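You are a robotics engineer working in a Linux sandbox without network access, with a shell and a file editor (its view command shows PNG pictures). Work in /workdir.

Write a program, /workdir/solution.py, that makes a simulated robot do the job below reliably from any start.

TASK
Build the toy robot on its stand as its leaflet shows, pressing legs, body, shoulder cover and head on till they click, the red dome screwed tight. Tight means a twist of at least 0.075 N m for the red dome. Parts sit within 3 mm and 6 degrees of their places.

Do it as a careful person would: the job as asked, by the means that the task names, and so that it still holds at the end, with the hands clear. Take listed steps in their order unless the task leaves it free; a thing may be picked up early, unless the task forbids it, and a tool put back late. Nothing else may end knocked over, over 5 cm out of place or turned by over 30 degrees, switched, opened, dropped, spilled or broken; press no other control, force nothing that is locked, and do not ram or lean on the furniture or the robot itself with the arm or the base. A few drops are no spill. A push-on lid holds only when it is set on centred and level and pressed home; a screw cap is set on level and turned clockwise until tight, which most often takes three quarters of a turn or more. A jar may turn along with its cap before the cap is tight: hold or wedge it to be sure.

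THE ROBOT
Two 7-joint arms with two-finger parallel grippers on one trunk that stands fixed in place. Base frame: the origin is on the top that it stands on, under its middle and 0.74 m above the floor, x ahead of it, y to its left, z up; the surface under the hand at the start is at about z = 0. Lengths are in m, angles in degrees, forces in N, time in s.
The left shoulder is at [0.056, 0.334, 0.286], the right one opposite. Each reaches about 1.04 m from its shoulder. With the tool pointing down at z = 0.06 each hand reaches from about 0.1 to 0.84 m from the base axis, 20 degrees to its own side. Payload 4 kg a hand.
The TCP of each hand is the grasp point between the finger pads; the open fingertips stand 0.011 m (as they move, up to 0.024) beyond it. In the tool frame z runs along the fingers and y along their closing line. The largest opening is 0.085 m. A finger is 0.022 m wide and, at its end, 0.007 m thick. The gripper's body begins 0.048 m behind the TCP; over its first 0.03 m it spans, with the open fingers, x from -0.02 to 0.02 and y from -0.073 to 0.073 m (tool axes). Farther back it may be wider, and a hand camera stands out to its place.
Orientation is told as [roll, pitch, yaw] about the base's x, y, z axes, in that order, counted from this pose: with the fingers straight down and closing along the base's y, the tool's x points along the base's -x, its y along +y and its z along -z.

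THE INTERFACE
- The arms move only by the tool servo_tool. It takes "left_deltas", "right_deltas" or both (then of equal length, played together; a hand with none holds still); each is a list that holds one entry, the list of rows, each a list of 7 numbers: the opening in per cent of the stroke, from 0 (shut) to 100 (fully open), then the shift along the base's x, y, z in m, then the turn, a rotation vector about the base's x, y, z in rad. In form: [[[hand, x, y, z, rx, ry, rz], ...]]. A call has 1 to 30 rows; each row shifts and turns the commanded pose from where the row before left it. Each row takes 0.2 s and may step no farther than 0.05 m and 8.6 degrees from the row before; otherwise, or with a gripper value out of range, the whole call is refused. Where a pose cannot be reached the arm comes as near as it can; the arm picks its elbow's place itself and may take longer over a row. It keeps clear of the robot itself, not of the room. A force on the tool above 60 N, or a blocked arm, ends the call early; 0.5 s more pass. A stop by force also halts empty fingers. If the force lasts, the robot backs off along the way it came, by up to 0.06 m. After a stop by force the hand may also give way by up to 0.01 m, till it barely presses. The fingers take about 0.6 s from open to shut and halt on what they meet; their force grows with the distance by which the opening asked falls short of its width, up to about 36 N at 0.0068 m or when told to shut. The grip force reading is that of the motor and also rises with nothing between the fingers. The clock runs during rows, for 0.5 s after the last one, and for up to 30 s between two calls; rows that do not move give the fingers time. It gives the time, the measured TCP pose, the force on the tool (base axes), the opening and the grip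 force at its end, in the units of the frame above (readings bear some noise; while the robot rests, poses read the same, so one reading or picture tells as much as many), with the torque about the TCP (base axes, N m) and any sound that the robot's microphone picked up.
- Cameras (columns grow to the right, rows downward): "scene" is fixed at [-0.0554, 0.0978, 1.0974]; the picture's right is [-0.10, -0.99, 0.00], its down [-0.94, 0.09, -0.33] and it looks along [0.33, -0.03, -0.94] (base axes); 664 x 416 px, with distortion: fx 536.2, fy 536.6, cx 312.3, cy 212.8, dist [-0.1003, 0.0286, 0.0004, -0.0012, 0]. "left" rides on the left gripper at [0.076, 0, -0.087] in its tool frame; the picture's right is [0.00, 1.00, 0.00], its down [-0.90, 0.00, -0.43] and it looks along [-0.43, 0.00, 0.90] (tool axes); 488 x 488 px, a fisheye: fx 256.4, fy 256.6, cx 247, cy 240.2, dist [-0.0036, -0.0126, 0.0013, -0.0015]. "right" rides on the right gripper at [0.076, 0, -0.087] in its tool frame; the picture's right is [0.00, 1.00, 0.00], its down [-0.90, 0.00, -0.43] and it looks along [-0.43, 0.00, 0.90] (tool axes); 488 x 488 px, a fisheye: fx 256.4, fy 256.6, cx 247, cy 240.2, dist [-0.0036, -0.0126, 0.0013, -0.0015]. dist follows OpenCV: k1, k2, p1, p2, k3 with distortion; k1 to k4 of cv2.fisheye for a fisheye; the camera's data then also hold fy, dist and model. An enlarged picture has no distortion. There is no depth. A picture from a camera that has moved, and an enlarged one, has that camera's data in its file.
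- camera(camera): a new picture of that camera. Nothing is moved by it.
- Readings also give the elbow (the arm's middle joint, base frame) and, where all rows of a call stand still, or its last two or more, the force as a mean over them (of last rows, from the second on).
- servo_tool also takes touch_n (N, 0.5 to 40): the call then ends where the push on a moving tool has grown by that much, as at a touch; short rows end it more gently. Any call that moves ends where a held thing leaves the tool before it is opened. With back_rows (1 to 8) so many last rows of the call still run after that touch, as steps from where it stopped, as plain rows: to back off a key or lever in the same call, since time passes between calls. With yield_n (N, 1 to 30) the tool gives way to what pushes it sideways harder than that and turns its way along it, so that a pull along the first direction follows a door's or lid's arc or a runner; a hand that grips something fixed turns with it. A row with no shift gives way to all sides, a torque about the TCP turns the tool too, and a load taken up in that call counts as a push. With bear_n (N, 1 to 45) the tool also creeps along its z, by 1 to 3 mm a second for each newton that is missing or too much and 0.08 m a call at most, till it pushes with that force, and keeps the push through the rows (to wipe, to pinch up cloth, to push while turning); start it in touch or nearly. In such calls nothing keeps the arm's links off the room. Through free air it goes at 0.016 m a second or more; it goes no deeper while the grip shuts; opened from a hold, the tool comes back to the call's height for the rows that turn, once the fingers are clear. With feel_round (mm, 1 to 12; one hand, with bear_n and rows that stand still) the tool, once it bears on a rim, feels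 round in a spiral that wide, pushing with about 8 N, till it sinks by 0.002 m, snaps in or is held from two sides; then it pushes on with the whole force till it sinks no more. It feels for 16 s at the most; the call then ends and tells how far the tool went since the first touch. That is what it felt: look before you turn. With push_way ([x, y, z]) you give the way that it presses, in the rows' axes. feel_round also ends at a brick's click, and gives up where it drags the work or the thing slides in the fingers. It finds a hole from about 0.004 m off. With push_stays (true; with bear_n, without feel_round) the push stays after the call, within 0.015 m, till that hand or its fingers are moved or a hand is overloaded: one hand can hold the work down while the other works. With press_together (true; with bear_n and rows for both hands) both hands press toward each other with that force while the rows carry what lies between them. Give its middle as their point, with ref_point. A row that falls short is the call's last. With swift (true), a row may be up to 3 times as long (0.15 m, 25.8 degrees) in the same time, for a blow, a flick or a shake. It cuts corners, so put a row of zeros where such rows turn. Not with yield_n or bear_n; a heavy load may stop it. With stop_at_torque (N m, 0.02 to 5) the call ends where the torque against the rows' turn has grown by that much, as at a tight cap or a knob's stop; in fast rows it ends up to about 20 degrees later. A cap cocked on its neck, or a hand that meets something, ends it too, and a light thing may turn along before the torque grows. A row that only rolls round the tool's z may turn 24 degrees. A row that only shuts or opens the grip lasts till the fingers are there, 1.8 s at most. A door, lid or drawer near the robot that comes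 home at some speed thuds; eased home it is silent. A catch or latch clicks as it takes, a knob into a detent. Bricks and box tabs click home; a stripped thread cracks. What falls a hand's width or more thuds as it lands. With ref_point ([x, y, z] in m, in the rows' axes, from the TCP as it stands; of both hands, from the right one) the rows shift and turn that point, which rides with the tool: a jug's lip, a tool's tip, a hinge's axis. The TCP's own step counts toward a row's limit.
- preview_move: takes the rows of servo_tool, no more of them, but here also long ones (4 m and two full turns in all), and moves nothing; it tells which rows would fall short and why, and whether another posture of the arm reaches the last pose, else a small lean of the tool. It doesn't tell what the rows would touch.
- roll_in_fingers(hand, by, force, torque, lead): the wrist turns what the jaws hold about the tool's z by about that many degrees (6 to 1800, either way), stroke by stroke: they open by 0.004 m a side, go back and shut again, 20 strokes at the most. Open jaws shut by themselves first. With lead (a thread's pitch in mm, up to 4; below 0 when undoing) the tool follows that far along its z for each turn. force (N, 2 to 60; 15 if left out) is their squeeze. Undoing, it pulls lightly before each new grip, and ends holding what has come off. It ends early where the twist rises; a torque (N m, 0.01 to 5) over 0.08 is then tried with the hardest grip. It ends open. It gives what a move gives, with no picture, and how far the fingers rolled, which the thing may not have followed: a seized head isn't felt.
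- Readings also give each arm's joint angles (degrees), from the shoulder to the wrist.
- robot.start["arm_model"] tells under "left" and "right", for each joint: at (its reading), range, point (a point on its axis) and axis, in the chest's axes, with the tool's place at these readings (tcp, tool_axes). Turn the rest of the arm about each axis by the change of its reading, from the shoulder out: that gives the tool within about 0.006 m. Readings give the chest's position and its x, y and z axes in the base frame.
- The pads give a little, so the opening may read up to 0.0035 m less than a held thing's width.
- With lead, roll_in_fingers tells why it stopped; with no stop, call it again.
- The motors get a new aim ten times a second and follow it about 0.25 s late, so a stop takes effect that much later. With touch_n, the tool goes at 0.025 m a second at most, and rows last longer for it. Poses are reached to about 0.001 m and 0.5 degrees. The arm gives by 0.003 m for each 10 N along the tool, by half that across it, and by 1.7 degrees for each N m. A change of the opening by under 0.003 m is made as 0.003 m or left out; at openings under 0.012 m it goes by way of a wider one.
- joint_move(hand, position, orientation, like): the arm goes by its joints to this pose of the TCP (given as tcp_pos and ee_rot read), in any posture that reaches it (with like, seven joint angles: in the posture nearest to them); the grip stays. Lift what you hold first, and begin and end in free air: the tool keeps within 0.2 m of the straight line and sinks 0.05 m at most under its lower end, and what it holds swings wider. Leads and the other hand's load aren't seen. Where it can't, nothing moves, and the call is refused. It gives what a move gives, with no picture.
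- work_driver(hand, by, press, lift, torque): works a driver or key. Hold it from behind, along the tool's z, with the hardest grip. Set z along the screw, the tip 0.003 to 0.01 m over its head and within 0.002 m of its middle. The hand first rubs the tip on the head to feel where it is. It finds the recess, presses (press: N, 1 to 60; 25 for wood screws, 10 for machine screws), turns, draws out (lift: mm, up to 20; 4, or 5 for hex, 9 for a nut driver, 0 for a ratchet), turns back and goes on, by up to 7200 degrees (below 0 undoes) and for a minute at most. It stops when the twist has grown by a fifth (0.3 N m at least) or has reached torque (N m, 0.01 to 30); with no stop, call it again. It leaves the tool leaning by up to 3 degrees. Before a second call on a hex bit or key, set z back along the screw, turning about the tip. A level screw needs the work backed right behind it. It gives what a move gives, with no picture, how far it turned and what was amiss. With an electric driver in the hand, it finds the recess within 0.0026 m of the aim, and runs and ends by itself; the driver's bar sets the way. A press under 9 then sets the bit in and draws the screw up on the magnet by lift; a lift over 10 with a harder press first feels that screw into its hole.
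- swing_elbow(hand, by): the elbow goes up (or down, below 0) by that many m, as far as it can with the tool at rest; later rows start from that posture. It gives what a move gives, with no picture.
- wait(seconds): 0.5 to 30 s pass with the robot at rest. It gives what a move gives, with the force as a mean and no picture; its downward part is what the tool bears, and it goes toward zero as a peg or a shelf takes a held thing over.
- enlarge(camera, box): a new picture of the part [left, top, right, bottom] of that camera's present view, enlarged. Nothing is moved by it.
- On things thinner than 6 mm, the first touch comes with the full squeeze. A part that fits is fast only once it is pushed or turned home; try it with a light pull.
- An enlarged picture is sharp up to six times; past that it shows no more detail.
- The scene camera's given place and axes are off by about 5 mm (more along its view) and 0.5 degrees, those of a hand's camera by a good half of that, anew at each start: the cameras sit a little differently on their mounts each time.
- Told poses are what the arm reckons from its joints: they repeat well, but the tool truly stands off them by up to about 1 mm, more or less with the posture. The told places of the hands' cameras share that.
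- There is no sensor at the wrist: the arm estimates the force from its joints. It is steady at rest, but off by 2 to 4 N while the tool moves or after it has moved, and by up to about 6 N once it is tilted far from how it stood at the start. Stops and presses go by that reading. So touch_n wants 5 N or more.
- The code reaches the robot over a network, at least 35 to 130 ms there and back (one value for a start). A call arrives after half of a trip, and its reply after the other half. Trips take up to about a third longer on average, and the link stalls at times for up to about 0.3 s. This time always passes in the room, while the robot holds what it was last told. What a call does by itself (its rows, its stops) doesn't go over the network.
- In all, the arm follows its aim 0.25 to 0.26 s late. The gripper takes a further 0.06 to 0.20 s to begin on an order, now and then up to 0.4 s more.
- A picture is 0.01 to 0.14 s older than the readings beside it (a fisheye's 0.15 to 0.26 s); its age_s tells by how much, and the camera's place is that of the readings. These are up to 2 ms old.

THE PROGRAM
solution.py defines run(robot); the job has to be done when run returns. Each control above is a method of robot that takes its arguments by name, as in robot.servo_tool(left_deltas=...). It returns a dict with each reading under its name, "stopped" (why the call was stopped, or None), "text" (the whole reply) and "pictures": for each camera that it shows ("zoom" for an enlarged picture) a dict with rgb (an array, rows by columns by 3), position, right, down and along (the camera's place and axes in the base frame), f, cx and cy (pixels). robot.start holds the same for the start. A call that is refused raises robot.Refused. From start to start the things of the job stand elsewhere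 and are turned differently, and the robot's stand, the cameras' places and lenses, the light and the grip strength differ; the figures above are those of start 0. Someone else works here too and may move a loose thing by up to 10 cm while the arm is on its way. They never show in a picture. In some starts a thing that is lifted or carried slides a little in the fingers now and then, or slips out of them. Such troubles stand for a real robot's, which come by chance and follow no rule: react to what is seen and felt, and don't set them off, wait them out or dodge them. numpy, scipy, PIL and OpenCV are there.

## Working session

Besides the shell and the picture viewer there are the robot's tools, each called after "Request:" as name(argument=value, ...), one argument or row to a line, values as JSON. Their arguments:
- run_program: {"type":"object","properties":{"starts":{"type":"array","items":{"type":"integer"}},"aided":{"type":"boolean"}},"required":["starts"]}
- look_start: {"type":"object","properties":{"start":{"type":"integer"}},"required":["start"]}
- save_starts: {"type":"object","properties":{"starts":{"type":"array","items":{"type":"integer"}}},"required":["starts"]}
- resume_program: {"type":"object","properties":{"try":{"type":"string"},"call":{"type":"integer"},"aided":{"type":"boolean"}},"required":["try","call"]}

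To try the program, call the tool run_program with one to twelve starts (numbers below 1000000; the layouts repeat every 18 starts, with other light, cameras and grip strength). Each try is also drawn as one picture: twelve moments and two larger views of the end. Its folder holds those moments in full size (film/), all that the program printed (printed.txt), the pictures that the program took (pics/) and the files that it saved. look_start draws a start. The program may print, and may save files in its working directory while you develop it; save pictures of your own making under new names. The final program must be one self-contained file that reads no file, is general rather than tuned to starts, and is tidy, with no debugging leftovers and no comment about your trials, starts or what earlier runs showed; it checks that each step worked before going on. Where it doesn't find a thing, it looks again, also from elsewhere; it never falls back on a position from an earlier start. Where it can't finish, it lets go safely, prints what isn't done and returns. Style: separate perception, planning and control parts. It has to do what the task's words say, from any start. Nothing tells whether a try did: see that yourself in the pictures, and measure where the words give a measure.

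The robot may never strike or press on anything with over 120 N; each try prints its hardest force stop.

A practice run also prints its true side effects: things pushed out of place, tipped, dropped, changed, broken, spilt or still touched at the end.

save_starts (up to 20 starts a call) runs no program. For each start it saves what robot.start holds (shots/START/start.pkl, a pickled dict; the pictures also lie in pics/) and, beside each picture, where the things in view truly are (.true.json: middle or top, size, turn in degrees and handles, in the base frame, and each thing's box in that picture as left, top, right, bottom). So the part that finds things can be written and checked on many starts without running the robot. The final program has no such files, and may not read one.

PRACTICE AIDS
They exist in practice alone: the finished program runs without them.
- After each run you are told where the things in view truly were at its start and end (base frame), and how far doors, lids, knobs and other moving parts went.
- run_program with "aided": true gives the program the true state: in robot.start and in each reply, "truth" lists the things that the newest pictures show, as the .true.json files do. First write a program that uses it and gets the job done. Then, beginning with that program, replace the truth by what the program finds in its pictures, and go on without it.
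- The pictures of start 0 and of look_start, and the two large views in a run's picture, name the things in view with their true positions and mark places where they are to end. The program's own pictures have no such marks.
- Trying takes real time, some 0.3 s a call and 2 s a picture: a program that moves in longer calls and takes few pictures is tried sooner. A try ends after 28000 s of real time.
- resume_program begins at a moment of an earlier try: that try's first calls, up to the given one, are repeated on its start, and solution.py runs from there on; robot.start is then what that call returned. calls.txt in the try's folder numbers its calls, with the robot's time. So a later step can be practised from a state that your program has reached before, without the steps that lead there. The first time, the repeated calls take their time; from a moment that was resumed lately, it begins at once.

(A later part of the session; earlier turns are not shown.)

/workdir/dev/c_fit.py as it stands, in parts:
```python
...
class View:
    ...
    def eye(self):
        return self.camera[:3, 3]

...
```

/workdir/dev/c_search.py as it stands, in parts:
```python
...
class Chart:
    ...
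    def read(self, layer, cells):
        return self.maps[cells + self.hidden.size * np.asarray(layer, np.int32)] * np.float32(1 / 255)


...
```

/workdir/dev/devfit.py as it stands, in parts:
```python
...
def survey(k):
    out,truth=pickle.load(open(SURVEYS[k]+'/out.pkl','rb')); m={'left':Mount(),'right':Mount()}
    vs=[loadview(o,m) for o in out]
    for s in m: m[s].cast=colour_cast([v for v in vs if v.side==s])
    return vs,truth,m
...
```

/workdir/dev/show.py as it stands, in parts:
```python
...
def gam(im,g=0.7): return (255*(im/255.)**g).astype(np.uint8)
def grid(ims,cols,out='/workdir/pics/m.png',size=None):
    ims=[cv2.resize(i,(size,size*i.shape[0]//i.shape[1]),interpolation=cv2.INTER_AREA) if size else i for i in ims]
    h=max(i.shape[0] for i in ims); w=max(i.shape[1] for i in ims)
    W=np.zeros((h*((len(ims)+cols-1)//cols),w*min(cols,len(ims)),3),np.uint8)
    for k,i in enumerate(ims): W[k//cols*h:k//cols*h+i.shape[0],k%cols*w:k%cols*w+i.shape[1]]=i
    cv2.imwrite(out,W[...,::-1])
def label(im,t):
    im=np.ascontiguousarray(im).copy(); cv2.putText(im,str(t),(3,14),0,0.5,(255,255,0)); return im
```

```bash
cd /workdir/dev; cat c_search.py; cat devfit.py t_detect.py show.py
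```

```text
# ======================================================================================================================
# Perception: the search for a shape's pose
# ======================================================================================================================

CHART_F, BEARINGS, UNKNOWN, CREDIBLE = 360.0, 8, 0.3, 0.2


def ramp(value, low, high):
    return np.clip((value - low) / (high - low), 0, 1)


def colour_maps(rgb):
    """For each colour, how well each pixel of a picture without colour cast agrees with it."""
    r, g, b = np.moveaxis(rgb, -1, 0)
    across, up = r - (g + b) / 2, 0.866 * (g - b)
    hue, light = np.degrees(np.arctan2(up, across)), rgb.max(-1)
    strength = np.hypot(across, up) / (light + 20)

    def band(middle, width):
        return ramp(np.abs((hue - middle + 180) % 360 - 180), width + 8, width)

    plain = ramp(strength, 0.3, 0.15)
    dull = np.maximum(plain, 0.8 * band(110, 45) * ramp(light, 110, 70))
    return np.array([band(0, 14) * ramp(strength, 0.12, 0.3), band(215, 25) * ramp(strength, 0.1, 0.25),
                     band(50, 10) * ramp(strength, 0.35, 0.55), band(125, 35) * ramp(strength, 0.08, 0.22), dull,
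                     dull * ramp(light, 150, 100), band(36, 10) * ramp(strength, 0.15, 0.28),
                     np.full(hue.shape, 0.7)], np.float32)


class Chart:
    """A view at a coarse scale, as maps of colours and of the nearness to edges of each bearing."""

    def __init__(self, view):
        scale = CHART_F / view.f
        rgb = cv2.resize(view.rgb, None, fx=scale, fy=scale, interpolation=cv2.INTER_AREA).astype(np.float32)
        self.centre, self.size = np.float32((view.centre + 0.5) * scale - 0.5), np.array(rgb.shape[1::-1])
        tones = tones_of(rgb, 0.6)
        across, down = (cv2.Sobel(tones, -1, *order, scale=0.25) for order in ((1, 0), (0, 1)))
        steps = [np.linalg.norm(np.cos(a) * down - np.sin(a) * across, axis=2)
                 for a in np.arange(BEARINGS) * np.pi / BEARINGS]
        edges = []
        for k, step in enumerate(steps):
            step = np.maximum(step - 1.2 * steps[k - BEARINGS // 2] - 0.015, 0)
            step *= ramp(step / (cv2.dilate(step, np.ones((3, 3))) + 1e-6), 0.5, 0.9)
            near = step = step / (step + 0.06)
            for share in (0.8, 0.55, 0.3, 0.12):
                step = cv2.dilate(step, np.uint8([[0, 1, 0], [1, 1, 1], [0, 1, 0]]))
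                near = np.maximum(near, share * step)
            edges.append(near)
        edges = np.maximum(np.array(edges) - 0.5 * np.min(edges, 0), 0)
        self.hidden = np.pad(np.zeros(self.size[::-1] - 2, np.uint8), 1, constant_values=1)
        for corners in view.hand.corners().reshape(-1, 8, 3):
            pixels = np.clip((view.project(corners)[0] + 0.5) * scale, -5000, 5000)
            cv2.fillConvexPoly(self.hidden, cv2.convexHull(pixels.astype(np.int32)), 1)
        maps = np.concatenate([edges, colour_maps(cv2.GaussianBlur(rgb, (0, 0), 0.6) / view.mount.cast)])
        self.maps = (255 * np.where(self.hidden, UNKNOWN, maps)).astype(np.uint8).ravel()

    def cells(self, plane):
        """The cells of points of the image plane."""
        u = np.clip(plane[..., 0] * CHART_F + (self.centre[0] + 0.5), 0, self.size[0] - 1).astype(np.int32)
        v = np.clip(plane[..., 1] * CHART_F + (self.centre[1] + 0.5), 0, self.size[1] - 1).astype(np.int32)
        return v * int(self.size[0]) + u

    def read(self, layer, cells):
        return self.maps[cells + self.hidden.size * np.asarray(layer, np.int32)] * np.float32(1 / 255)


def cells_of(view, points):
    """The cells of the view's chart on which points fall, and which of them the view shows."""
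    cells = view.chart.cells((view.project(points)[0] - view.centre) / view.f)
    return cells, view.chart.hidden.ravel()[cells] == 0


class Sketches:
    """A few edge points and patches of a shape for each way of looking at it."""

    COUNT, EDGES, PATCHES = 150, 64, 20

    def __init__(self, shape):
        height, bearing = np.linspace(-1, 1, self.COUNT), np.arange(self.COUNT) * np.pi * (3 - np.sqrt(5))
        ways = np.c_[np.sqrt(1 - height ** 2)[:, None] * np.c_[np.cos(bearing), np.sin(bearing)], height]
        rows, self.ways = [], np.float32(ways.T)
        for way in ways:
            eye = shape.middle + 0.35 * way
            index, places, rim = shape.silhouette(eye)
            tangents = shape.edges['tangent'][index]
            edges = self.spread(np.linalg.norm(np.cross(tangents, way), axis=1) * (0.6 + 0.4 * rim), self.EDGES)
            index, square = shape.facing(eye)
            patches = index[self.spread(square, self.PATCHES)] if len(index) else np.zeros(self.PATCHES, int)
            rows.append((places[edges], tangents[edges], shape.patches['place'][patches],
                         shape.patches['colour'][patches]))
        self.places, self.tangents, self.patches, self.colours = (np.float32(column) for column in zip(*rows))

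    @staticmethod
    def spread(weights, count):
        """Picks by weight in such an order that the first few are spread evenly, too."""
        shares = (0.3 + np.arange(count) * (np.sqrt(5) - 1) / 2) % 1
        return np.searchsorted(np.cumsum(weights), shares * weights.sum())


sketches_of = functools.cache(Sketches)


def resemblance(shape, T, views, detail=1.0, most=4):
    """How well the shape at each of the poses agrees with the edges and colours in its nearest views."""
    sketches, centres = sketches_of(shape), carry(T, [shape.middle])[:, 0]
    distances = np.array([np.where(cells_of(view, centres)[1], np.linalg.norm(centres - view.eye, axis=1), np.inf)
                          for view in views])
    used = np.isfinite(distances) & (distances <= np.sort(distances, 0)[min(most, len(views)) - 1])
    edges, patches = int(detail * Sketches.EDGES), int(detail * Sketches.PATCHES)
    total = np.zeros(len(T))
    for view, chosen in zip(views, used):
        for rows in np.array_split(np.nonzero(chosen)[0], chosen.sum() // 2000 + 1):
            seen = np.float32(inverse(view.camera) @ T[rows])
            R, p = np.ascontiguousarray(seen[:, :3, :3].transpose(0, 2, 1)), seen[:, None, :3, 3]
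            aspect = ((-(R * p).sum(2) - np.float32(shape.middle)) @ sketches.ways).argmax(1)
            points, tangents = sketches.places[aspect, :edges] @ R + p, sketches.tangents[aspect, :edges] @ R
            plane = points[..., :2] / points[..., 2:]
            along = tangents[..., :2] - plane * tangents[..., 2:]
            bearing = np.rint(np.arctan2(along[..., 1], along[..., 0]) * (BEARINGS / np.pi)).astype(np.int32) % BEARINGS
            points = sketches.patches[aspect, :patches] @ R + p
            colours = view.chart.read(BEARINGS + sketches.colours[aspect, :patches],
                                      view.chart.cells(points[..., :2] / points[..., 2:]))
            total[rows] += view.chart.read(bearing, view.chart.cells(plane)).mean(1) * (0.25 + 0.75 * colours.mean(1))
    return (total + 0.1) / (used.sum(0) + 0.5)


def jiggled(shape, T, shift, degrees, random, level=False):
    """The poses, each shifted and turned about the shape's middle at random; level ones stay level."""
    centres = carry(T, [shape.middle])[..., 0, :]
    size = random.uniform(0.15, 1.3, centres.shape[:-1] + (2,))
    R = rot(random.normal(size=centres.shape) * np.radians(degrees) * size[..., :1] * (EZ if level else 1))
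    moved = centres + random.normal(size=centres.shape) * shift * size[..., 1:] * (1 - EZ if level else 1)
    return pose(R, moved - (R @ centres[..., None])[..., 0]) @ T


def anneal(shape, T, rate, random, level, rounds=10, tries=20):
    """Lets each pose climb to the best rating near it; gives the poses and ratings, the best first."""
    rows = np.arange(len(T))
    for shift in np.geomspace(0.004, 0.0009, rounds):
        trials = np.repeat(T[:, None], tries, 1)
        trials[:, 1:] = jiggled(shape, trials[:, 1:], shift, np.degrees(2.4 * shift / shape.size), random, level)
        ratings = rate(trials.reshape(-1, 4, 4)).reshape(len(T), tries)
        T, best = trials[rows, ratings.argmax(1)], ratings.max(1)
    order = np.argsort(-best)
    return T[order], best[order]


def apart(shape, T, others):
    """How far the shape at the pose T is from lying as at each of the other poses (m)."""
    probes = np.array([shape.low, shape.high, (shape.low[0], shape.high[1], shape.high[2])])
    if not shape.turns:
        probes = probes * EZ
    mine = carry(T @ shape.likenesses(360), probes)
    return np.linalg.norm(carry(others, probes)[..., None, :, :] - mine, axis=-1).max(-1).min(-1)


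def distinct(shape, T, count, gap, crowd):
    """The first poses that differ by the gap, with at most a crowd of them on one spot."""
    centres, kept = carry(T, [shape.middle])[:, 0], []
    left = np.ones(len(T), bool)
    while left.any() and len(kept) < count:
        kept.append(left.argmax())
        near = np.linalg.norm(centres - centres[kept[-1]], axis=1) < 0.35 * shape.size
        if near[kept].sum() < crowd:
            near[near] = apart(shape, T[kept[-1]], T[near]) < gap
        left &= ~near
    return T[kept]


def lookalikes(shape, T):
    """The poses in which the shape's main piece fills about the same room."""
    main = shape.pieces[0]
    pivot = shape.middle if main.circular else main.centre
    turns = Rotation.create_group('O').as_matrix()
    turns = turns[(np.abs(np.log(np.abs(turns) @ main.half / main.half)) < 0.15).all(1)]
    return distinct(shape, T @ pose(turns, pivot - turns @ pivot), 8, 0.003, 8)


def evidence(shape, T, views, blockers):
    """The share of the expected edges and colours that the views show, and the sum of what speaks for the pose."""
    found = expected = coloured = faces = 0.0
    for view in views:
        outline = Outline(shape, T, view, blockers)
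        if len(outline) > 3:
            found += outline.match(0.0005)[1] @ outline.weight
            expected += outline.weight.sum()
            index, square = shape.facing(carry(inverse(T), [view.eye])[0])
            if len(index):
                points = carry(T, shape.patches['place'][index])
                cells, shown = cells_of(view, points)
                square = square * (shown & ~view.blocked(points, blockers))
                coloured += view.chart.read(BEARINGS + shape.patches['colour'][index], cells) @ square
                faces += square.sum()
    share = found / (expected + 8) * (0.25 + 0.75 * (coloured + 0.5) / (faces + 0.5))
    return share, (found - 0.3 * expected - 2.0 * (faces - coloured)) * shape.step


class Thing:
    """A thing of some kind, where it is believed to be."""

    def __init__(self, kind, T, share=1.0):
        self.kind, self.shape, self.pose, self.share = kind, SHAPES[kind], T, share

    @property
    def boxes(self):
        return self.shape.boxes.at(self.pose)

    @property
    def middle(self):
        return carry(self.pose, [self.shape.middle])[0]


def boxes_of(things):
    return Boxes.join(thing.boxes for thing in things)


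def lattice(low, high, pitch):
    """Points on the table between two corners."""
    x, y = np.meshgrid(np.arange(low[0], high[0], pitch), np.arange(low[1], high[1], pitch))
    return np.stack([x, y, 0 * x], -1).reshape(-1, 3)


def top_heights(points, fixed):
    """The heights of the highest of the upright boxes over each point, or of the table."""
    tops = fixed.frames[:, 2, 3] + fixed.halves[:, 2]
    over = fixed.grown(EZ).distances(points) < 0
    return np.max(over * tops, -1, initial=0.0)


def tinted(views, points, colour):
    """The share of the views that show this colour at each point."""
    total, count = np.zeros(len(points)), np.zeros(len(points))
    for view in views:
        cells, shown = cells_of(view, points)
        total, count = total + shown * view.chart.read(BEARINGS + colour, cells), count + shown
    return total / np.maximum(count, 1)


def busy(views, points, radius):
    """How clearly edges of crossing bearings lie within the radius of each point."""
    best = np.zeros(len(points))
    for view in views:
        cells, shown = cells_of(view, points)
        size = 2 * int(radius * CHART_F / view.eye[2]) + 1
        layers = view.chart.maps.reshape(-1, *view.chart.hidden.shape)[:BEARINGS] * (1 - view.chart.hidden)
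        near = np.array([cv2.dilate(cv2.blur(layer, (5, 5)), np.ones((size, size))) for layer in layers])
        best = np.maximum(best, shown * np.minimum(near, np.roll(near, BEARINGS // 2, 0)).max(0).ravel()[cells] / 255)
    return best


def guesses(kind, views, low, high, others, random, budget):
    """Poses in which a thing of this kind could lie between two corners of the table, going by its colour."""
    shape = SHAPES[kind]
    spots = lattice(low, high, 0.004 if kind not in FURNISHINGS else 0.008)
    if kind in FURNISHINGS:
        spots = spots[tinted(views, spots, shape.pieces[0].colour) > 0.5]
        count = budget // 3 if len(spots) else 0
        rest, yaws, spread = FURNISHINGS[kind]
        turned = turn(EZ, random.choice(yaws, count) + random.uniform(-spread, spread, count))
        return pose(turned, spots[random.integers(max(len(spots), 1), size=count)]) @ rest
    boards = Boxes.join(Boxes(b.boxes.frames[:1], b.boxes.halves[:1]) for b in others if 'board' in b.kind)
    reach = 0.3 * shape.size * (kind == 'collar')
    spots = spots[np.max([tinted(views, spots + (x, y, z), shape.pieces[0].colour) for z in (0.015, 0.035)
                          for x, y in {(0, 0), (reach, 0), (0, reach)}], 0) > 0.3]
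    spots = spots[busy(views, spots + 0.015 * EZ, 0.4 * shape.size) > 0.25]
    spots = spots[boxes_of(others).distances(spots + 0.02 * EZ).min(1, initial=1.0) > 0]
    rests, margins = (np.array(column) for column in zip(*shape.rests))
    odds = (np.minimum(margins, 40) + 10) * np.where(rests[:, 2, 2] > 0.99, 3, 1)
    count = min(budget, 250 * len(spots))
    spots = spots[random.integers(max(len(spots), 1), size=count)] + random.uniform(-0.002, 0.002, (count, 3)) * (1 - EZ)
    leans = rot(random.normal(size=(count, 3)) * (0.22, 0.22, 0) * (random.random((count, 1)) < 0.5))
    T = pose(turn(EZ, random.uniform(0, 360, count)) @ leans, spots) @ rests[random.choice(len(rests), count,
                                                                                            p=odds / odds.sum())]
    lowest = carry(T, shape.hull)[..., 2].min(1)
    floor = top_heights(spots, boards) * np.where(angle(leans) > 4, random.random(count), 1)
    return shifted(T, (floor - lowest)[:, None] * EZ)


def resting(kind):
    """What is known beforehand of the pose of a thing of this kind that is roughly placed."""
    return belief((0.01, 0.01, 0.0005), (0.1, 0.1, 10.0)) if kind in FURNISHINGS else belief(0.01, 15.0)


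def best_fits(kind, T, views, others, random, count, chains):
    """Refines the likeliest of the poses; gives things that neither overlap each other nor the others."""
    shape, level, blockers = SHAPES[kind], kind in FURNISHINGS, boxes_of(others)
    cores = Boxes.join(thing.boxes for thing in others if thing.kind != 'leaflet')

    def rate(poses, detail=1.0, most=4):
        lowest = carry(poses, shape.hull)[..., 2].min(1)
        return resemblance(shape, poses, views, detail, most) * ramp(lowest, -0.012, -0.003)

    def free(poses, boxes):
        return shape.boxes.at(poses).gap(boxes, 0.001) > -0.004

    for detail, most, keep in ((0.3, 1, 50 * chains), (1.0, 4, 15 * chains)):
        T = T[np.argsort(-rate(T, detail, most))[:keep]] if len(T) else T
    T = distinct(shape, T[free(T, cores)], chains, 0.012, 10)
    if not len(T):
        return []
    T = distinct(shape, anneal(shape, T, rate, random, level, 8, 14)[0], 3 * count + 3, 0.008, 3)
    T = np.concatenate([lookalikes(shape, each) for each in T])
    T = T[(T[:, 2, 2] > 0.8) & (T[:, 1, 0] < 0 if kind == 'leaflet' else True)] if level else T
    fits = []
    for each in distinct(shape, anneal(shape, T, rate, random, level)[0], 4 * count + 4, 0.004, 5):
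        near = [view for view in views if cells_of(view, carry(each, shape.hull))[1].any()]
        each = fit(shape, each, near, blockers, 0.002, resting(kind))[0]
        fits.append((evidence(shape, each, near, blockers), each))
    found, best = [], max(share for (share, _), _ in fits)
    for (share, _), each in sorted(fits, key=lambda entry: -entry[0][1]):
        if share > CREDIBLE and len(found) < count and free(each, Boxes.join([cores, boxes_of(found)])):
            found.append(Thing(kind, each, share))
    return found


def seek(kind, views, low, high, others, random, count=1, effort=1):
    """Finds up to so many things of a kind between two corners of the table."""
    T = guesses(kind, views, low, high, others, random, 60000 * effort)
    return best_fits(kind, T, views, others, random, count, 60 * effort + 30 * count)
import sys,pickle,time,json
sys.path.insert(0,'/workdir/dev')
for f in ('a_geometry','b_shapes','b_models','c_fit','c_search','d_kinematics'): exec(open(f'/workdir/dev/{f}.py').read())
from show import *
np.set_printoptions(precision=2,suppress=True,linewidth=170)
NONE=Boxes.spanning()
def mkview(d,mounts): return View(d,mounts[d['side']],Boxes.join([finger_boxes(d['width']),Boxes(PALM.frames[:2],PALM.halves[:2])]).grown(0.001).at(d['tool']))
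def draw(view,items,blockers=NONE,scale=1):
    im=gam(view.rgb); im=cv2.resize(im,None,fx=scale,fy=scale,interpolation=cv2.INTER_CUBIC)
    for shape,T in items:
        o=Outline(shape,T,view,blockers)
        if not len(o): continue
        m,q=o.match(0.0005)
        for u,qq in zip(o.pixels,q): cv2.circle(im,tuple(int(x) for x in ((u+.5)*scale-.5)*8),6,(0,255,0) if qq>0.3 else (255,0,255),-1,cv2.LINE_AA,3)
    return im
def score(shape,T,views,blockers=NONE,spread=0.0006):
    a=b=0
    for v in views:
        o=Outline(shape,T,v,blockers)
        if len(o)>3: a+=(o.match(spread)[1]*o.weight).sum(); b+=o.weight.sum()
    return a/max(b,1)
def bundle(items,mounts,spreads,dims=True,jitter=True,verbose=True,dimsig=0.002):
    """items: list of [kind,T,views,(blockers)]; changes SHAPES, mounts and T in place"""
    ms=list(mounts.values()); kinds=sorted(set(i[0] for i in items)); orig={k:[(p.centre.copy(),p.half.copy()) for p in SHAPES[k].pieces] for k in kinds}
    views=list({id(v):v for i in items for v in i[2]}.values()); vi={id(v):k for k,v in enumerate(views)}
    for v in views:
        if not hasattr(v,'jit'): v.jit=np.zeros(3)
    o_it=6*len(ms); o_v=o_it+6*len(items); o=o_v+3*len(views); o_k={}
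    for k in kinds: o_k[k]=o; o+=6*len(SHAPES[k].pieces)
    for sp in spreads:
        H=np.zeros((o,o)); g=np.zeros(o); rms=[]
        for n,it in enumerate(items):
            sh=SHAPES[it[0]]; T=it[1]; c=carry(T,[sh.middle])[0]
            H[o_it+6*n:o_it+6*n+6,o_it+6*n:o_it+6*n+6]+=belief(0.01,10.)
            for v in it[2]:
                ol=Outline(sh,T,v,it[3] if len(it)>3 else NONE)
                if len(ol)<4: continue
                rows,b,w=ol.equations(sp,c); pu=ol.pulls()*w[:,None]; Rc=v.camera[:3,:3]
                J=np.zeros((len(b),o)); m=ms.index(v.mount)
                J[:,6*m:6*m+6]=-np.c_[pu@Rc,np.cross(ol.points-v.eye,pu)@Rc]
                J[:,o_it+6*n:o_it+6*n+6]=rows; k=o_v+3*vi[id(v)]; J[:,k:k+3]=-pu
                pl=pu@T[:3,:3]; pc=sh.edges['piece'][ol.index]
                for j,p in enumerate(sh.pieces):
                    s=pc==j; k=o_k[it[0]]+6*j
                    rel=(ol.local[s]-p.centre)/np.maximum(p.half,1e-6)
                    if not p.circular: rel=np.sign(rel)*(np.abs(ol.local[s]-p.centre)>p.half-p.bevel-1e-5)*(np.abs(sh.edges['tangent'][ol.index][s])<.5)
                    J[s,k:k+3]=pl[s]; J[s,k+3:k+6]=pl[s]*rel*(p.half>1e-6)
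                nz=np.nonzero(np.abs(J).sum(0))[0]; H[np.ix_(nz,nz)]+=J[:,nz].T@J[:,nz]; g[nz]+=J[:,nz].T@b; rms.append(((b*b).sum(),(w*w).sum()))
        for m,mo in enumerate(ms):
            B=belief(0.004,0.5); H[6*m:6*m+6,6*m:6*m+6]+=B; g[6*m:6*m+6]-=B@np.r_[mo.offset[:3,3],rotvec(mo.offset[:3,:3])]
        for k,v in enumerate(views):
            w=1/(0.0003 if jitter else 1e-6)**2; i=np.arange(o_v+3*k,o_v+3*k+3); H[i,i]+=w; g[i]-=w*v.jit
        for kd in kinds:
            for j,p in enumerate(SHAPES[kd].pieces):
                k=o_k[kd]+6*j; i=np.arange(k,k+6); w=np.ones(6)/(dimsig if dims else 1e-7)**2
                if j==0: w[:3]=1e14
                if p.face is not None: w[:3]+=1e14*np.abs(p.face)
                H[i,i]+=w; g[i]-=w*np.r_[p.centre-orig[kd][j][0],p.half-orig[kd][j][1]]
                if p.circular:
                    ax=[0,1] if p.face is None else [a for a in range(3) if p.face[a]==0]; a,b=k+3+ax[0],k+3+ax[1]
                    H[a,a]+=1e13;H[b,b]+=1e13;H[a,b]-=1e13;H[b,a]-=1e13
        x=np.linalg.solve(H,g)
        for m,mo in enumerate(ms): mo.offset=mo.offset@pose(rot(x[6*m+3:6*m+6]),x[6*m:6*m+3])
        for n,it in enumerate(items): it[1]=nudged(it[1],x[o_it+6*n:o_it+6*n+6],carry(it[1],[SHAPES[it[0]].middle])[0])
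        for k,v in enumerate(views): d=x[o_v+3*k:o_v+3*k+3]; v.jit+=d; v.told[:3,3]+=d
        if dims:
            for kd in kinds:
                ps=SHAPES[kd].pieces
                for j,p in enumerate(ps):
                    k=o_k[kd]+6*j; p.centre=p.centre+x[k:k+3]; p.half=np.abs(p.half+x[k+3:k+6]*(p.half>1e-6))
                SHAPES[kd]=Shape(*ps,step=SHAPES[kd].step/MM)
    r=np.array(rms).sum(0)
    if verbose: print('rms mm',1000*np.sqrt(r[0]/r[1]),'jit',1000*np.std([v.jit for v in views],0),[np.r_[m.offset[:3,3]*1000,np.degrees(rotvec(m.offset[:3,:3]))] for m in ms])
    sig=np.sqrt(np.diag(np.linalg.inv(H))); return {k:sig[o_k[k]:o_k[k]+6*len(SHAPES[k].pieces)].reshape(-1,6) for k in kinds}
def report(sig):
    for k,s in sig.items():
        print(k)
        for p,ss in zip(SHAPES[k].pieces,s):
            print('   ','mark' if p.face is not None else 'post' if p.circular else 'blck',' | '.join(f'{(c-h)*1e3:6.1f} {(c+h)*1e3:6.1f} ({2e3*h:5.1f}){"?" if max(a,b)>0.0004 else " "}' for c,h,a,b in zip(p.centre,p.half,ss[:3],ss[3:])))
SURVEYS={**{k:f'/workdir/runs/008_start{k}' for k in range(6)},**{k:f'/workdir/runs/009_start{k}' for k in range(24,36)}}
def loadview(o,mounts):
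    p=dict(rgb=cv2.imdecode(o['rgb'],1),right=o['told'][:3,0],down=o['told'][:3,1],along=o['told'][:3,2],position=o['told'][:3,3],f=o['f'],cx=o['centre'][0],cy=o['centre'][1])
    v=mkview(dict(p,side=o['side'],width=o['width'],tool=o['tool']),mounts); v.side=o['side']; return v
def survey(k):
    out,truth=pickle.load(open(SURVEYS[k]+'/out.pkl','rb')); m={'left':Mount(),'right':Mount()}
    vs=[loadview(o,m) for o in out]
    for s in m: m[s].cast=colour_cast([v for v in vs if v.side==s])
    return vs,truth,m
def ortho(v,x,y,z=0.009,res=0.0004):
    X,Y=np.meshgrid(np.arange(x[1],x[0],-res),np.arange(y[1],y[0],-res),indexing='ij')
    return sample(v.rgb,v.project(np.stack([X,Y,X*0+z],-1))[0])
import os; os.environ['OMP_NUM_THREADS']=os.environ['OPENBLAS_NUM_THREADS']='1'
exec(open('/workdir/dev/devfit.py').read()); cv2.setNumThreads(1)
NAME={'stand':'robot stand','foot':'robot foot','hip':'robot hip block','battery':'green battery','panel':'robot chest panel','arm':'robot arm','collar':'robot collar','antenna':'robot antenna','leg':'robot leg','body':'robot body','cover':'robot shoulder cover','head':'robot head','dome':'red dome'}
def check(th,truth):
    ts=[t for t in truth if t['name']==NAME.get(th.kind) or th.kind=='dome' and 'dome' in t['name']]
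    if not ts: return f'{th.kind}:{th.share:.2f}'
    t=min(ts,key=lambda t:np.linalg.norm(th.middle-t['centre'])); d=np.linalg.norm(th.middle-t['centre'])*1000; dt=slant(th.pose[:3,2])-t['tilt']
    dy=(heading(th.pose[:3,0])-t['yaw']+180)%360-180; n=th.shape.turns
    dy=0 if not n or (th.kind=='leg' and t['tilt']>45) else (dy+180/n)%(360/n)-180/n
    if t['tilt']>45 and th.pose[2,0]**2>.5: dy=0
    bad=d>5 or abs(dt)>6 or abs(dy)>6
    return f"{th.kind}:{th.share:.2f}"+(f"!!(d{d:.0f} t{dt:.0f} y{dy:.0f})" if bad else '')
if __name__=='__main__':
  for st in map(int,sys.argv[1:]):
    vs,truth,m=survey(st); rnd=np.random.default_rng(1); things=[]; t0=time.time(); msg=[]
    lo,hi=(0.02,-0.55),(0.56,1.05)
    for kind,n in list({k:1 for k in FURNISHINGS}.items())+list(COUNTS.items()):
        t=time.time()
        f=seek(kind,vs,(0.42,lo[1]+.2) if kind=='leaflet' else lo,(0.56,hi[1]-.2) if kind=='leaflet' else hi,things,rnd,n); things+=f
        msg+=[check(x,truth) for x in f]+[f'{kind}:MISSING!!']*(n-len(f)); msg[-1]+=f'[{time.time()-t:.0f}]'
        if kind=='stand' and len(things)==3:
            y=[x.middle[1] for x in things]; lo,hi=(0.02,min(y)-.26),(0.56,max(y)+.26)
            its=[[x.kind,x.pose,vs] for x in things]
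    print(st,f'{time.time()-t0:.0f}s',' '.join(msg),flush=True)
    pickle.dump([(x.kind,x.pose,x.share) for x in things],open(f'/tmp/det{st}.pkl','wb'))
import pickle,cv2,numpy as np
def gam(im,g=0.7): return (255*(im/255.)**g).astype(np.uint8)
def grid(ims,cols,out='/workdir/pics/m.png',size=None):
    ims=[cv2.resize(i,(size,size*i.shape[0]//i.shape[1]),interpolation=cv2.INTER_AREA) if size else i for i in ims]
    h=max(i.shape[0] for i in ims); w=max(i.shape[1] for i in ims)
    W=np.zeros((h*((len(ims)+cols-1)//cols),w*min(cols,len(ims)),3),np.uint8)
    for k,i in enumerate(ims): W[k//cols*h:k//cols*h+i.shape[0],k%cols*w:k%cols*w+i.shape[1]]=i
    cv2.imwrite(out,W[...,::-1])
def label(im,t):
    im=np.ascontiguousarray(im).copy(); cv2.putText(im,str(t),(3,14),0,0.5,(255,255,0)); return im
```

```bash
cd /workdir/dev; cat d_kinematics.py f_hand.py x_survey.py fake.py
```

```text
# ======================================================================================================================
# Planning: the robot's own shape, its postures and its ways
# ======================================================================================================================

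STROKE = 0.085
PAD_HALF_WIDTH, PAD_LENGTH = 0.011, 0.0375
CAMERA_PLACE = np.array([0.076, 0.0, -0.087])
CAMERA_AXES = unit([[0, 1, 0], [-0.903, 0, -0.43], [-0.43, 0, 0.903]]).T
TABLE = Boxes.spanning((-0.5, 1.0, -1.5, 1.5, -0.2, 0.0))
WALL_AND_SHELF = Boxes.spanning((0.68, 1.0, -1.5, 1.5, 0.0, 1.2), (0.41, 1.0, -1.5, 1.5, 0.725, 1.2))
SIDE_WALL = Boxes.spanning((-1.0, 1.0, -1.5, -0.67, 0.0, 1.2))
MAST = Boxes.join([Boxes.spanning((-0.08, 0.09, -0.065, 0.065, 0.0, 0.14), (-0.22, -0.04, -0.09, 0.09, 0.72, 0.98)),
                   Boxes([pose(turn(EY, -15.0), (-0.08, 0.0, 0.42))], [(0.035, 0.03, 0.36)])])


def tip_reach(width):
    """How far the fingertips stand beyond the TCP at this opening."""
    return np.sqrt(0.0575 ** 2 - (width / 2 - 0.0057) ** 2) - 0.0331


def finger_boxes(width):
    """Pads, finger backs and links at this opening, in the tool frame."""
    def link(a, b, half_x, side):
        a, b = np.array([0, side * a[0], a[1]]), np.array([0, side * b[0], b[1]])
        return Boxes([pose(align(EZ, b - a), (a + b) / 2)], [(half_x, 0.0065, np.linalg.norm(b - a) / 2 + 0.006)])

    y, tip = width / 2, tip_reach(width)
    swing = np.radians(np.interp(width, (0.0, 0.025, STROKE), (38.0, 23.0, -12.0)))
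    driver = (0.0306 + 0.0325 * np.cos(swing), -0.0845 + 0.0325 * np.sin(swing))
    groups = [Boxes.spanning(*[(-0.011, 0.011, s * y, s * (y + 0.007), tip - PAD_LENGTH, tip) for s in (-1, 1)])]
    for s in (-1, 1):
        groups += [Boxes.spanning((-0.011, 0.011, s * (y + 0.006), s * (y + 0.013), tip - 0.040, tip - 0.0055),
                                  (-0.015, 0.015, s * (y + 0.002), s * (y + 0.030), tip - 0.054, tip - 0.038)),
                   link((0.0132, -0.0775), (y + 0.0075, tip - 0.0445), 0.0195, s),
                   link(driver, (y + 0.0255, tip - 0.051), 0.014, s)]
    return Boxes.join(groups)


PALM = Boxes.join([
    Boxes.spanning((-0.016, 0.016, -0.026, 0.026, -0.065, -0.048), (-0.02, 0.02, -0.043, 0.043, -0.10, -0.062),
                   (-0.038, 0.038, -0.021, 0.021, -0.25, -0.097), (-0.021, 0.021, -0.038, 0.038, -0.25, -0.097),
                   (-0.032, 0.032, -0.032, 0.032, -0.25, -0.097), (-0.055, -0.03, -0.018, 0.018, -0.123, -0.081),
                   (0.03, 0.081, -0.046, 0.046, -0.167, -0.137)),
    Boxes([pose(turn(EY, -25.4), (0.081, 0, -0.0995)), pose(turn(EY, -25.4), (0.052, 0, -0.114))],
          [(0.015, 0.016, 0.014), (0.022, 0.012, 0.006)])])


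def hand_boxes(*widths):
    """The whole hand with its fingers at each of these openings."""
    return Boxes.join([finger_boxes(w) for w in widths] + [PALM])


class Chain:
    """The kinematics of one arm; joint angles are in radians."""

    SWIVELS = np.radians([0, -15, 15, -30, 30, -50, 50, -75, 75])
    LINKS = ((1, 3, 9, 0.052), (3, 5, 8, 0.047), (5, 6, 4, 0.043))

    def __init__(self, model, chest):
        T, points, axes = pose(p=chest), [], []
        for point, axis, reading in zip(np.array(model['point']), unit(model['axis']), model['at']):
            points.append(carry(T, [point])[0])
            axes.append(T[:3, :3] @ axis)
            T = T @ pose(turn(axis, -reading), point - turn(axis, -reading) @ point)
        self.points, self.axes = np.array(points), np.array(axes)
        self.tool = T @ pose(Rotation.from_matrix(np.array(model['tool_axes']).T).as_matrix(), model['tcp'])
        self.low, self.high = np.radians(model['range']).T
        self.low[3] = np.radians(20.0)
        self.signs = np.sign(self.axes[:, 1] + self.axes[:, 2])
        self.shoulder = np.r_[self.points[0, :2], self.points[1, 2]]
        x, y, z = self.shoulder
        self.column = Boxes.spanning((x - 0.05, x + 0.05, y - 0.05, y + 0.05, 0.0, z + 0.045))
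        self.radii = np.concatenate([np.full(count, radius) for _, _, count, radius in self.LINKS])

    def forward(self, q):
        """The joints' points and axes and the tool's pose for postures (n, 7)."""
        R, p = np.tile(np.eye(3), (len(q), 1, 1)), np.zeros((len(q), 3))
        points, axes = np.empty((len(q), 7, 3)), np.empty((len(q), 7, 3))
        for k, (point, axis) in enumerate(zip(self.points, self.axes)):
            points[:, k], axes[:, k] = R @ point + p, R @ axis
            K = np.cross(np.eye(3), axis)
            R = R @ (np.eye(3) + np.sin(q[:, k, None, None]) * K + (1 - np.cos(q[:, k, None, None])) * (K @ K))
            p = points[:, k] - R @ point
        return points, axes, pose(R, p) @ self.tool

    def solve(self, goals, q, steps=4):
        """Moves the postures as little as it can onto the tool poses; also tells which got there."""
        q = q.copy()
        for step in range(steps + 1):
            points, axes, T = self.forward(q)
            E = goals[..., :3, :3] @ T[:, :3, :3].transpose(0, 2, 1)
            spin = np.stack([E[:, 2, 1] - E[:, 1, 2], E[:, 0, 2] - E[:, 2, 0], E[:, 1, 0] - E[:, 0, 1]], 1) / 2
            error = np.c_[goals[..., :3, 3] - T[:, :3, 3], 0.3 * spin]
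            if step < steps:
                J = np.concatenate([np.cross(axes, T[:, None, :3, 3] - points), 0.3 * axes], 2)
                q += (J @ np.linalg.solve(J.transpose(0, 2, 1) @ J + 1e-5 * np.eye(6), error[..., None]))[..., 0]
        return q, (np.linalg.norm(error, axis=1) < 0.001) & (angle(E) < 5)

    def slack(self, q):
        """How far the postures are from the nearest joint limit, in degrees."""
        return np.degrees(np.minimum(q - self.low, self.high - q).min(-1))

    def postures(self, goals, slack=5.0):
        """Elbow-up postures for tool poses (n, 4, 4): the index of the pose, the posture and its awkwardness."""
        def euler(M):
            bend = np.arccos(np.clip(M[..., 2, 2], -1, 1))
            first, last = np.arctan2(M[..., 1, 2], M[..., 0, 2]), np.arctan2(M[..., 2, 1], -M[..., 2, 0])
            return np.stack([first, bend, last], -1), np.stack([first + np.pi, -bend, last + np.pi], -1)

        upper, lower = self.points[3, 2] - self.points[1, 2], self.points[5, 2] - self.points[3, 2]
        reach = goals[:, :3, 3] - goals[:, :3, 2] * (self.tool[2, 3] - self.points[5, 2]) - self.shoulder
        span = np.maximum(np.linalg.norm(reach, axis=1), 1e-6)
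        elbow = np.arccos(np.clip((span ** 2 - upper ** 2 - lower ** 2) / (2 * upper * lower), -1, 1))
        lift = np.arccos(np.clip((span ** 2 + upper ** 2 - lower ** 2) / (2 * upper * span), -1, 1))
        along = unit(reach)
        y = (rot(along[:, None] * self.SWIVELS[:, None]) @ unit(np.cross(EZ, along))[:, None, :, None])[..., 0]
        z = (rot(-y * lift[:, None, None]) @ along[:, None, :, None])[..., 0]
        R_upper = np.stack([np.cross(y, z), y, z], -1)
        R_lower = R_upper @ rot(EY * elbow[:, None])[:, None]
        R_wrist = np.swapaxes(R_lower, -1, -2) @ (goals[:, :3, :3] @ self.tool[:3, :3].T)[:, None]
        bend = np.broadcast_to(elbow[:, None, None], y.shape[:2] + (1,))
        q = np.stack([np.concatenate([a, bend, b], -1) for a in euler(R_upper) for b in euler(R_wrist)], 2)
        q = (q * self.signs + np.pi) % (2 * np.pi) - np.pi
        index, swivel, branch = np.nonzero(self.slack(q) > slack)
        q, reached = self.solve(goals[index], q[index, swivel, branch], 3)
        keep = reached & (self.slack(q) > slack)
        awkward = (np.abs(self.SWIVELS[swivel]) + 0.06 * np.maximum(20 - self.slack(q), 0)
                   + 0.04 * np.maximum(15 - np.degrees(np.abs(q[:, 5])), 0))
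        return index[keep], q[keep], awkward[keep]

    def follow(self, q, goals):
        """The postures along a row of near tool poses, or None where a joint would run out."""
        way = [q]
        for goal in goals:
            step, reached = self.solve(goal, way[-1][None], 3)
            if not reached[0] or self.slack(step[0]) < min(2.5, self.slack(q) - 0.2):
                return None
            way.append(step[0])
        return np.array(way)

    def spheres(self, points):
        return np.concatenate([points[:, a, None] + np.linspace(0, 1, count)[:, None]
                               * (points[:, b] - points[:, a])[:, None] for a, b, count, _ in self.LINKS], 1)

    def boxes(self, q):
        """The arm in this posture as an obstacle for the other arm."""
        points, _, tool = self.forward(q[None])
        links = [Boxes([pose(align(EZ, points[0, b] - points[0, a]), (points[0, a] + points[0, b]) / 2)],
                       [(r, r, np.linalg.norm(points[0, b] - points[0, a]) / 2 + r)]) for a, b, _, r in self.LINKS]
        return Boxes.join(links + [self.column, hand_boxes(STROKE).at(tool[0])])

    def room(self, q, obstacles, hand=None):
        """For postures (n, 7): the least gap of the arm from the obstacles, and that of the hand if it is given."""
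        points, _, tools = self.forward(q)
        spheres = self.spheres(points)
        gaps = (obstacles.distances(spheres).min(-1) - self.radii).min(-1) - 0.005
        gaps = np.minimum(gaps, (self.column.distances(spheres[:, 10:])[..., 0] - self.radii[10:]).min(-1) - 0.01)
        wrist = carry(tools, [(0, 0, -0.04), (0, 0, -0.11), (0.07, 0, -0.1), (0.05, 0, -0.15), (0, 0, -0.18)])
        fold = np.linalg.norm(wrist[:, :, None] - spheres[:, None, :9], axis=-1).min((1, 2)) - 0.115
        gaps = np.minimum(gaps, fold)
        if hand is not None:
            gaps = np.minimum(gaps, hand.at(tools).gap(Boxes.join([obstacles, self.column.grown(0.01)]), 0.04))
        return gaps


class Router:
    """Finds ways in joint space on which the arm, the hand and its load keep clear."""

    def __init__(self, chain, obstacles, hand, ends):
        self.chain, self.obstacles, self.hand = chain, obstacles, hand
        self.ends, self.end_gaps = np.array(ends), chain.room(np.array(ends), obstacles, hand)
        self.random = np.random.default_rng(0)

    def clear(self, q):
        """Two and a half centimetres are kept, less only close to an end of the way that has less."""
        away = np.linalg.norm(q[:, None] - self.ends, axis=-1)
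        wanted = np.minimum((np.minimum(self.end_gaps, 0.015) - 0.003 + 0.04 * away).min(1), 0.025)
        return self.chain.room(q, self.obstacles, self.hand) > wanted

    def passable(self, a, b):
        q = np.linspace(a, b, int(np.linalg.norm(b - a) / 0.04) + 3)
        return self.clear(q[::5]).all() and self.clear(q).all()

    def raised(self, q):
        """Postures near q with the tool higher up."""
        tool, found = self.chain.forward(q[None])[2][0], []
        for way in (EZ, unit(EZ - 0.5 * EX), unit(EZ - tool[:3, 2])):
            steps = [q]
            for height in np.arange(0.03, 0.25, 0.03):
                step = self.chain.follow(steps[-1], [shifted(tool, way * height)])
                if step is None:
                    break
                steps.append(step[-1])
            found += steps[2::3]
        return [v for v in found if self.passable(q, v)][:5]

    def route(self):
        """The postures to pass, from after the first end to the last; None if no way is found."""
        start, goal = self.ends
        if self.passable(start, goal):
            return [goal]
        firsts, lasts = [[]] + [[v] for v in self.raised(start)], [[]] + [[v] for v in self.raised(goal)]
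        ways = sorted(([start] + a + b + [goal] for a in firsts for b in lasts if a or b), key=self.length)
        for way in ways:
            if all(self.passable(a, b) for a, b in zip(way[:3], way[1:])):
                return way[1:]
        return self.search([[start] + a for a in firsts], [[goal] + b for b in lasts])

    @staticmethod
    def length(way):
        return np.abs(np.diff(way, axis=0)).max(1).sum() + 0.3 * len(way)

    def search(self, from_start, from_goal):
        """Grows a tree of ways from each end through random postures until the two meet."""
        low = np.maximum(self.ends.min(0) - 0.9, self.chain.low + 0.1)
        high = np.minimum(self.ends.max(0) + 0.9, self.chain.high - 0.1)
        samples = self.random.uniform(low, high, (500, 7))
        samples = samples[self.clear(samples) & (self.chain.forward(samples)[2][:, 0, 3] > -0.15)]
        samples = sorted(samples, key=lambda q: self.length([self.ends[0], q, self.ends[1]]))
        for q in samples[:90]:
            links = []
            for tree in (from_start, from_goal):
                nearest = sorted(tree, key=lambda way: np.linalg.norm(way[-1] - q))[:3]
                links.append(next((way + [q] for way in nearest if self.passable(way[-1], q)), None))
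                tree += links[-1:] if links[-1] else []
            if all(links):
                return self.shorten(links[0] + links[1][-2::-1])[1:]
        return None

    def shorten(self, way):
        k = 1
        while k < len(way) - 1:
            if self.passable(way[k - 1], way[k + 1]):
                del way[k]
            else:
                k += 1
        return way

    def pieces(self, a, b):
        """Splits a move by the joints so that the tool stays near the straight line of each piece."""
        places = self.chain.forward(np.linspace(a, b, 21))[2][:, :3, 3]
        stray = np.linalg.norm(places - np.linspace(places[0], places[-1], 21), axis=1).max()
        if stray < 0.12 and places[:, 2].min() > places[[0, -1], 2].min() - 0.03:
            return [b]
        return self.pieces(a, (a + b) / 2) + self.pieces((a + b) / 2, b)


# ======================================================================================================================
# Control: one arm with its gripper and camera
# ======================================================================================================================

class Setback(Exception):
    """A step did not go as planned."""


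class Hand:
    """Sends the calls for one arm; the newest readings are shared by both."""

    def __init__(self, robot, side, readings):
        self.robot, self.side, self.readings = robot, side, readings
        self.chain = Chain(robot.start['arm_model'][side], robot.start['chest position'])
        self.lens, self.mount = robot.start['pictures'][side], Mount()
        self.opening = STROKE

    def call(self, control, **arguments):
        reply = control(**arguments)
        self.readings.update(reply)
        return reply

    def reading(self, name):
        return np.array(self.readings[f'{self.side}_{name}'], float)

    @property
    def posture(self):
        return np.radians(self.reading('joint angles'))

    @property
    def tool(self):
        R = Rotation.from_euler('xyz', self.reading('ee_rot'), degrees=True).as_matrix()
        return pose(R @ TOOL_DOWN, self.reading('tcp_pos'))

    @property
    def width(self):
        return float(self.reading('width'))

    def rest(self):
        return self.call(self.robot.wait, seconds=0.5)

    def play(self, steps, **options):
        """Plays rows of shifts and turns with the present opening."""
        rows = [[float(np.clip(100 * self.opening / STROKE, 0, 100))] + [float(v) for v in step] for step in steps]
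        for first in range(0, len(rows), 30):
            reply = self.call(self.robot.servo_tool, **{self.side + '_deltas': [rows[first:first + 30]]}, **options)
            if reply['stopped']:
                break
        return reply

    def glide(self, goal, pace=0.03, **options):
        """Goes straight to a tool pose, by at most the pace in each row."""
        tool = self.tool
        shift, spin = goal[:3, 3] - tool[:3, 3], rotvec(goal[:3, :3] @ tool[:3, :3].T)
        count = int(max(np.linalg.norm(shift) / pace, np.linalg.norm(spin) / 0.12)) + 1
        return self.play([np.r_[shift, spin] / count] * count, **options)

    def set_opening(self, opening):
        self.opening = opening
        return self.play([np.zeros(6)])

    def swing(self, posture, goal=None):
        """Goes by the joints to a posture, whose tool pose may be given more exactly."""
        goal = self.chain.forward(posture[None])[2][0] if goal is None else goal
        turned = Rotation.from_matrix(goal[:3, :3] @ TOOL_DOWN).as_euler('xyz', degrees=True)
        try:
            reply = self.call(self.robot.joint_move, hand=self.side, position=goal[:3, 3].tolist(),
                              orientation=turned.tolist(), like=np.degrees(posture).tolist())
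        except self.robot.Refused as refusal:
            raise Setback(f'the {self.side} arm refused a move: {refusal}')
        if reply['stopped']:
            raise Setback(f'the {self.side} arm was stopped on its way')

    def lens_box(self, low, high):
        """The box in the fisheye picture that is enlarged to this window of the image plane."""
        corners = np.array([[(x, y) for x in (low[0], high[0])] for y in (low[1], high[1])])
        radius = np.maximum(np.linalg.norm(corners, axis=-1, keepdims=True), 1e-9)
        bend = np.arctan(radius)
        bend = bend * (1 + sum(k * bend ** (2 * n + 2) for n, k in enumerate(self.lens['dist'])))
        u, v = np.moveaxis(corners / radius * bend * self.lens['f'] + (self.lens['cx'], self.lens['cy']), -1, 0)
        box = np.round([u[:, 0].max() - 1, v[0].max() - 1, u[:, 1].min() + 1, v[1].min() + 1])
        return np.clip(box, 0, self.lens['rgb'].shape[0]).astype(int).tolist()

    def photograph(self, middle, half, tiles=1):
        """A view of a square window of the image plane, put together from tiles by tiles enlarged pictures."""
        corner, side, pictures = np.array(middle) - half, 2 * half / tiles, []
        for place in itertools.product(range(tiles), repeat=2):
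            box = self.lens_box(corner + side * (np.array(place) - 0.02), corner + side * (np.array(place) + 1.02))
            pictures.append(self.call(self.robot.enlarge, camera=self.side, box=box)['pictures']['zoom'])
        hand = Boxes.join([finger_boxes(self.width), Boxes(PALM.frames[:2], PALM.halves[:2])]).grown(1.5 * MM)
        return View(stitch(pictures, corner, 2 * half) if tiles > 1 else pictures[0], self.mount, hand.at(self.tool))
import pickle,time
UNSEEN = Boxes.spanning((0.0, 0.7, -1.5, 1.5, 0.0, 0.11), (0.49, 0.7, -1.5, 1.5, 0.0, 0.2), (0.54, 0.7, -1.5, 1.5, 0.0, 0.3))
def move(H,T):
    ob=Boxes.join([UNSEEN,TABLE,WALL_AND_SHELF,SIDE_WALL,MAST,H.other.chain.boxes(H.other.posture)]); hb=hand_boxes(STROKE)
    _,q,aw=H.chain.postures(T[None])
    if not len(q): return False
    ok=H.chain.room(q,ob,hb)>0.015; q,aw=q[ok],aw[ok]
    for k in np.argsort(aw+np.abs(q-H.posture).max(1))[:3]:
        ro=Router(H.chain,ob,hb,[H.posture,q[k]]); way=ro.route()
        if way is None: print('no route'); continue
        last=H.posture
        for v in way:
            for w in ro.pieces(last,v):
                H.swing(w,T if w is way[-1] else None); dq=np.abs(np.degrees(H.posture-w)).max()
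                if dq>12: print('dq',dq,np.degrees(last).round(),np.degrees(w).round(),np.degrees(H.posture).round())
            last=v
        return True
    return False
def camera_at(eye,yaw,tilt):
    R=turn(EZ,yaw)@turn(EY,-tilt)@TOOL_DOWN
    return pose(R,np.array(eye)-R@CAMERA_PLACE)
def park(H):
    s=1 if H.side=='left' else -1
    if not move(H,pose(turn(EZ,0.)@TOOL_DOWN,(0.25,0.75 if s>0 else -0.52,0.3))): print('park failed')
def run(robot):
    rd=dict(robot.start); L,R=Hand(robot,'left',rd),Hand(robot,'right',rd); L.other,R.other=R,L
    out=[]; truth={}
    for H,rows in ((R,((0,0.22,(0.05,-0.15,-0.35)),(180,0.35,(-0.42,-0.25,-0.05)))),(L,((0,0.22,(0.85,0.65,0.45,0.25)),(180,0.35,(0.15,0.35,0.55,0.75,0.92))))):
        park(H.other)
        for yaw,x,ys in rows:
            for y in ys:
                for dx,dyaw in ((0,0),(0.04,0),(0,25),(0,-25),(0.04,25),(0.04,-25)):
                    if move(H,camera_at((x+dx,y,0.36),yaw+dyaw,-7.)): break
                else: print('skip',H.side,yaw,y); continue
                if dx or dyaw: print('alt',H.side,yaw,y,dx,dyaw)
                H.rest(); v=H.photograph((0,-0.33),0.66,2)
                out.append(dict(side=H.side,rgb=cv2.imencode('.png',v.rgb)[1],told=v.told,f=v.f,centre=v.centre,tool=H.tool,width=H.width,q=H.posture))
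                for t in rd.get('truth',[]): truth[(t['name'],tuple(t['centre']))]=t
    print('t',rd['t'])
    pickle.dump((out,list(truth.values())),open('out.pkl','wb'))
# kinematic stand-in for the robot, to catch errors before a run
import pickle,numpy as np
from scipy.spatial.transform import Rotation
class Fake:
    class Refused(Exception): pass
    def __init__(s,k): s.start=pickle.load(open(f'/workdir/shots/{k}/start.pkl','rb')); s.r=dict(s.start); s.n=0
    def joint_move(s,hand,position,orientation,like):
        s.r['t']+=1+np.abs(np.array(like)-s.r[hand+'_joint angles']).max()/20; s.n+=1
        s.r.update({hand+'_tcp_pos':position,hand+'_ee_rot':orientation,hand+'_joint angles':like}); return dict(s.r)
    def wait(s,seconds): return dict(s.r)
    def enlarge(s,camera,box): return dict(s.r,pictures={'zoom':dict(s.start['pictures'][camera],f=700.)})
```

```bash
cd /workdir/dev; cat > /tmp/v1.py <<'E'
exec(open('/workdir/dev/devfit.py').read())
vs,truth,m=survey(0)
grid([label(gam(v.rgb),f'{i} {v.side} {v.eye.round(2)}') for i,v in enumerate(vs)],5,size=400)
for t in truth: print(t)
E
python3 /tmp/v1.py | cut -c1-200; ls /workdir/shots | head -30
```

```text
{'name': 'robot stand', 'centre': [0.259, 0.104, 0.009], 'size': [0.15, 0.11, 0.018], 'yaw': -91.0, 'tilt': 0, 'foot_top_z': [0.0, 0.018]}
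{'name': 'robot foot', 'centre': [0.194, 0.225, 0.018], 'size': [0.032, 0.056, 0.024], 'yaw': -91.0, 'tilt': 13, 'foot_top_z': [0.0, 0.036]}
{'name': 'robot foot', 'centre': [0.305, 0.355, 0.021], 'size': [0.032, 0.056, 0.024], 'yaw': 111.0, 'tilt': 0, 'foot_top_z': [0.009, 0.033]}
{'name': 'robot hip block', 'centre': [0.389, 0.227, 0.023], 'size': [0.078, 0.034, 0.028], 'yaw': -87.0, 'tilt': 0, 'foot_top_z': [0.009, 0.037]}
{'name': 'green battery', 'centre': [0.464, 0.215, 0.025], 'size': [0.014, 0.014, 0.05], 'yaw': -154.0, 'tilt': 0, 'foot_top_z': [0.0, 0.05]}
{'name': 'green battery', 'centre': [0.212, 0.322, 0.034], 'size': [0.014, 0.014, 0.05], 'yaw': 119.0, 'tilt': 0, 'foot_top_z': [0.009, 0.059]}
{'name': 'robot chest panel', 'centre': [0.251, 0.517, 0.009], 'size': [0.044, 0.018, 0.05], 'yaw': -172.0, 'tilt': 90, 'foot_top_z': [0.0, 0.018]}
{'name': 'robot arm', 'centre': [0.33, -0.204, 0.02], 'size': [0.034, 0.024, 0.09], 'yaw': -85.0, 'tilt': 92, 'foot_top_z': [0.007, 0.034]}
{'name': 'robot arm', 'centre': [0.433, -0.328, 0.013], 'size': [0.034, 0.024, 0.09], 'yaw': 111.0, 'tilt': 91, 'foot_top_z': [-0.002, 0.028]}
{'name': 'robot collar', 'centre': [0.187, -0.258, 0.005], 'size': [0.036, 0.036, 0.01], 'yaw': -131.0, 'tilt': 0, 'foot_top_z': [0.0, 0.01]}
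{'name': 'robot antenna', 'centre': [0.418, -0.087, 0.037], 'size': [0.012, 0.012, 0.052], 'yaw': -87.0, 'tilt': 0, 'foot_top_z': [0.011, 0.063]}
{'name': 'robot antenna', 'centre': [0.387, -0.159, 0.037], 'size': [0.012, 0.012, 0.052], 'yaw': -87.0, 'tilt': 0, 'foot_top_z': [0.011, 0.063]}
{'name': 'robot leg', 'centre': [0.287, 0.299, 0.02], 'size': [0.021, 0.021, 0.062], 'yaw': 11.0, 'tilt': 90, 'foot_top_z': [0.009, 0.03]}
{'name': 'robot leg', 'centre': [0.335, 0.5, 0.012], 'size': [0.021, 0.021, 0.062], 'yaw': 62.0, 'tilt': 86, 'foot_top_z': [-0.001, 0.025]}
{'name': 'robot body', 'centre': [0.453, 0.392, 0.03], 'size': [0.106, 0.056, 0.07], 'yaw': -108.0, 'tilt': 86, 'foot_top_z': [-0.001, 0.061]}
{'name': 'robot shoulder cover', 'centre': [0.189, -0.034, 0.025], 'size': [0.07, 0.05, 0.042], 'yaw': -88.0, 'tilt': 11, 'foot_top_z': [0.0, 0.051]}
0
1
10
11
12
13
14
15
16
17
2
3
4
5
6
7
8
9
```

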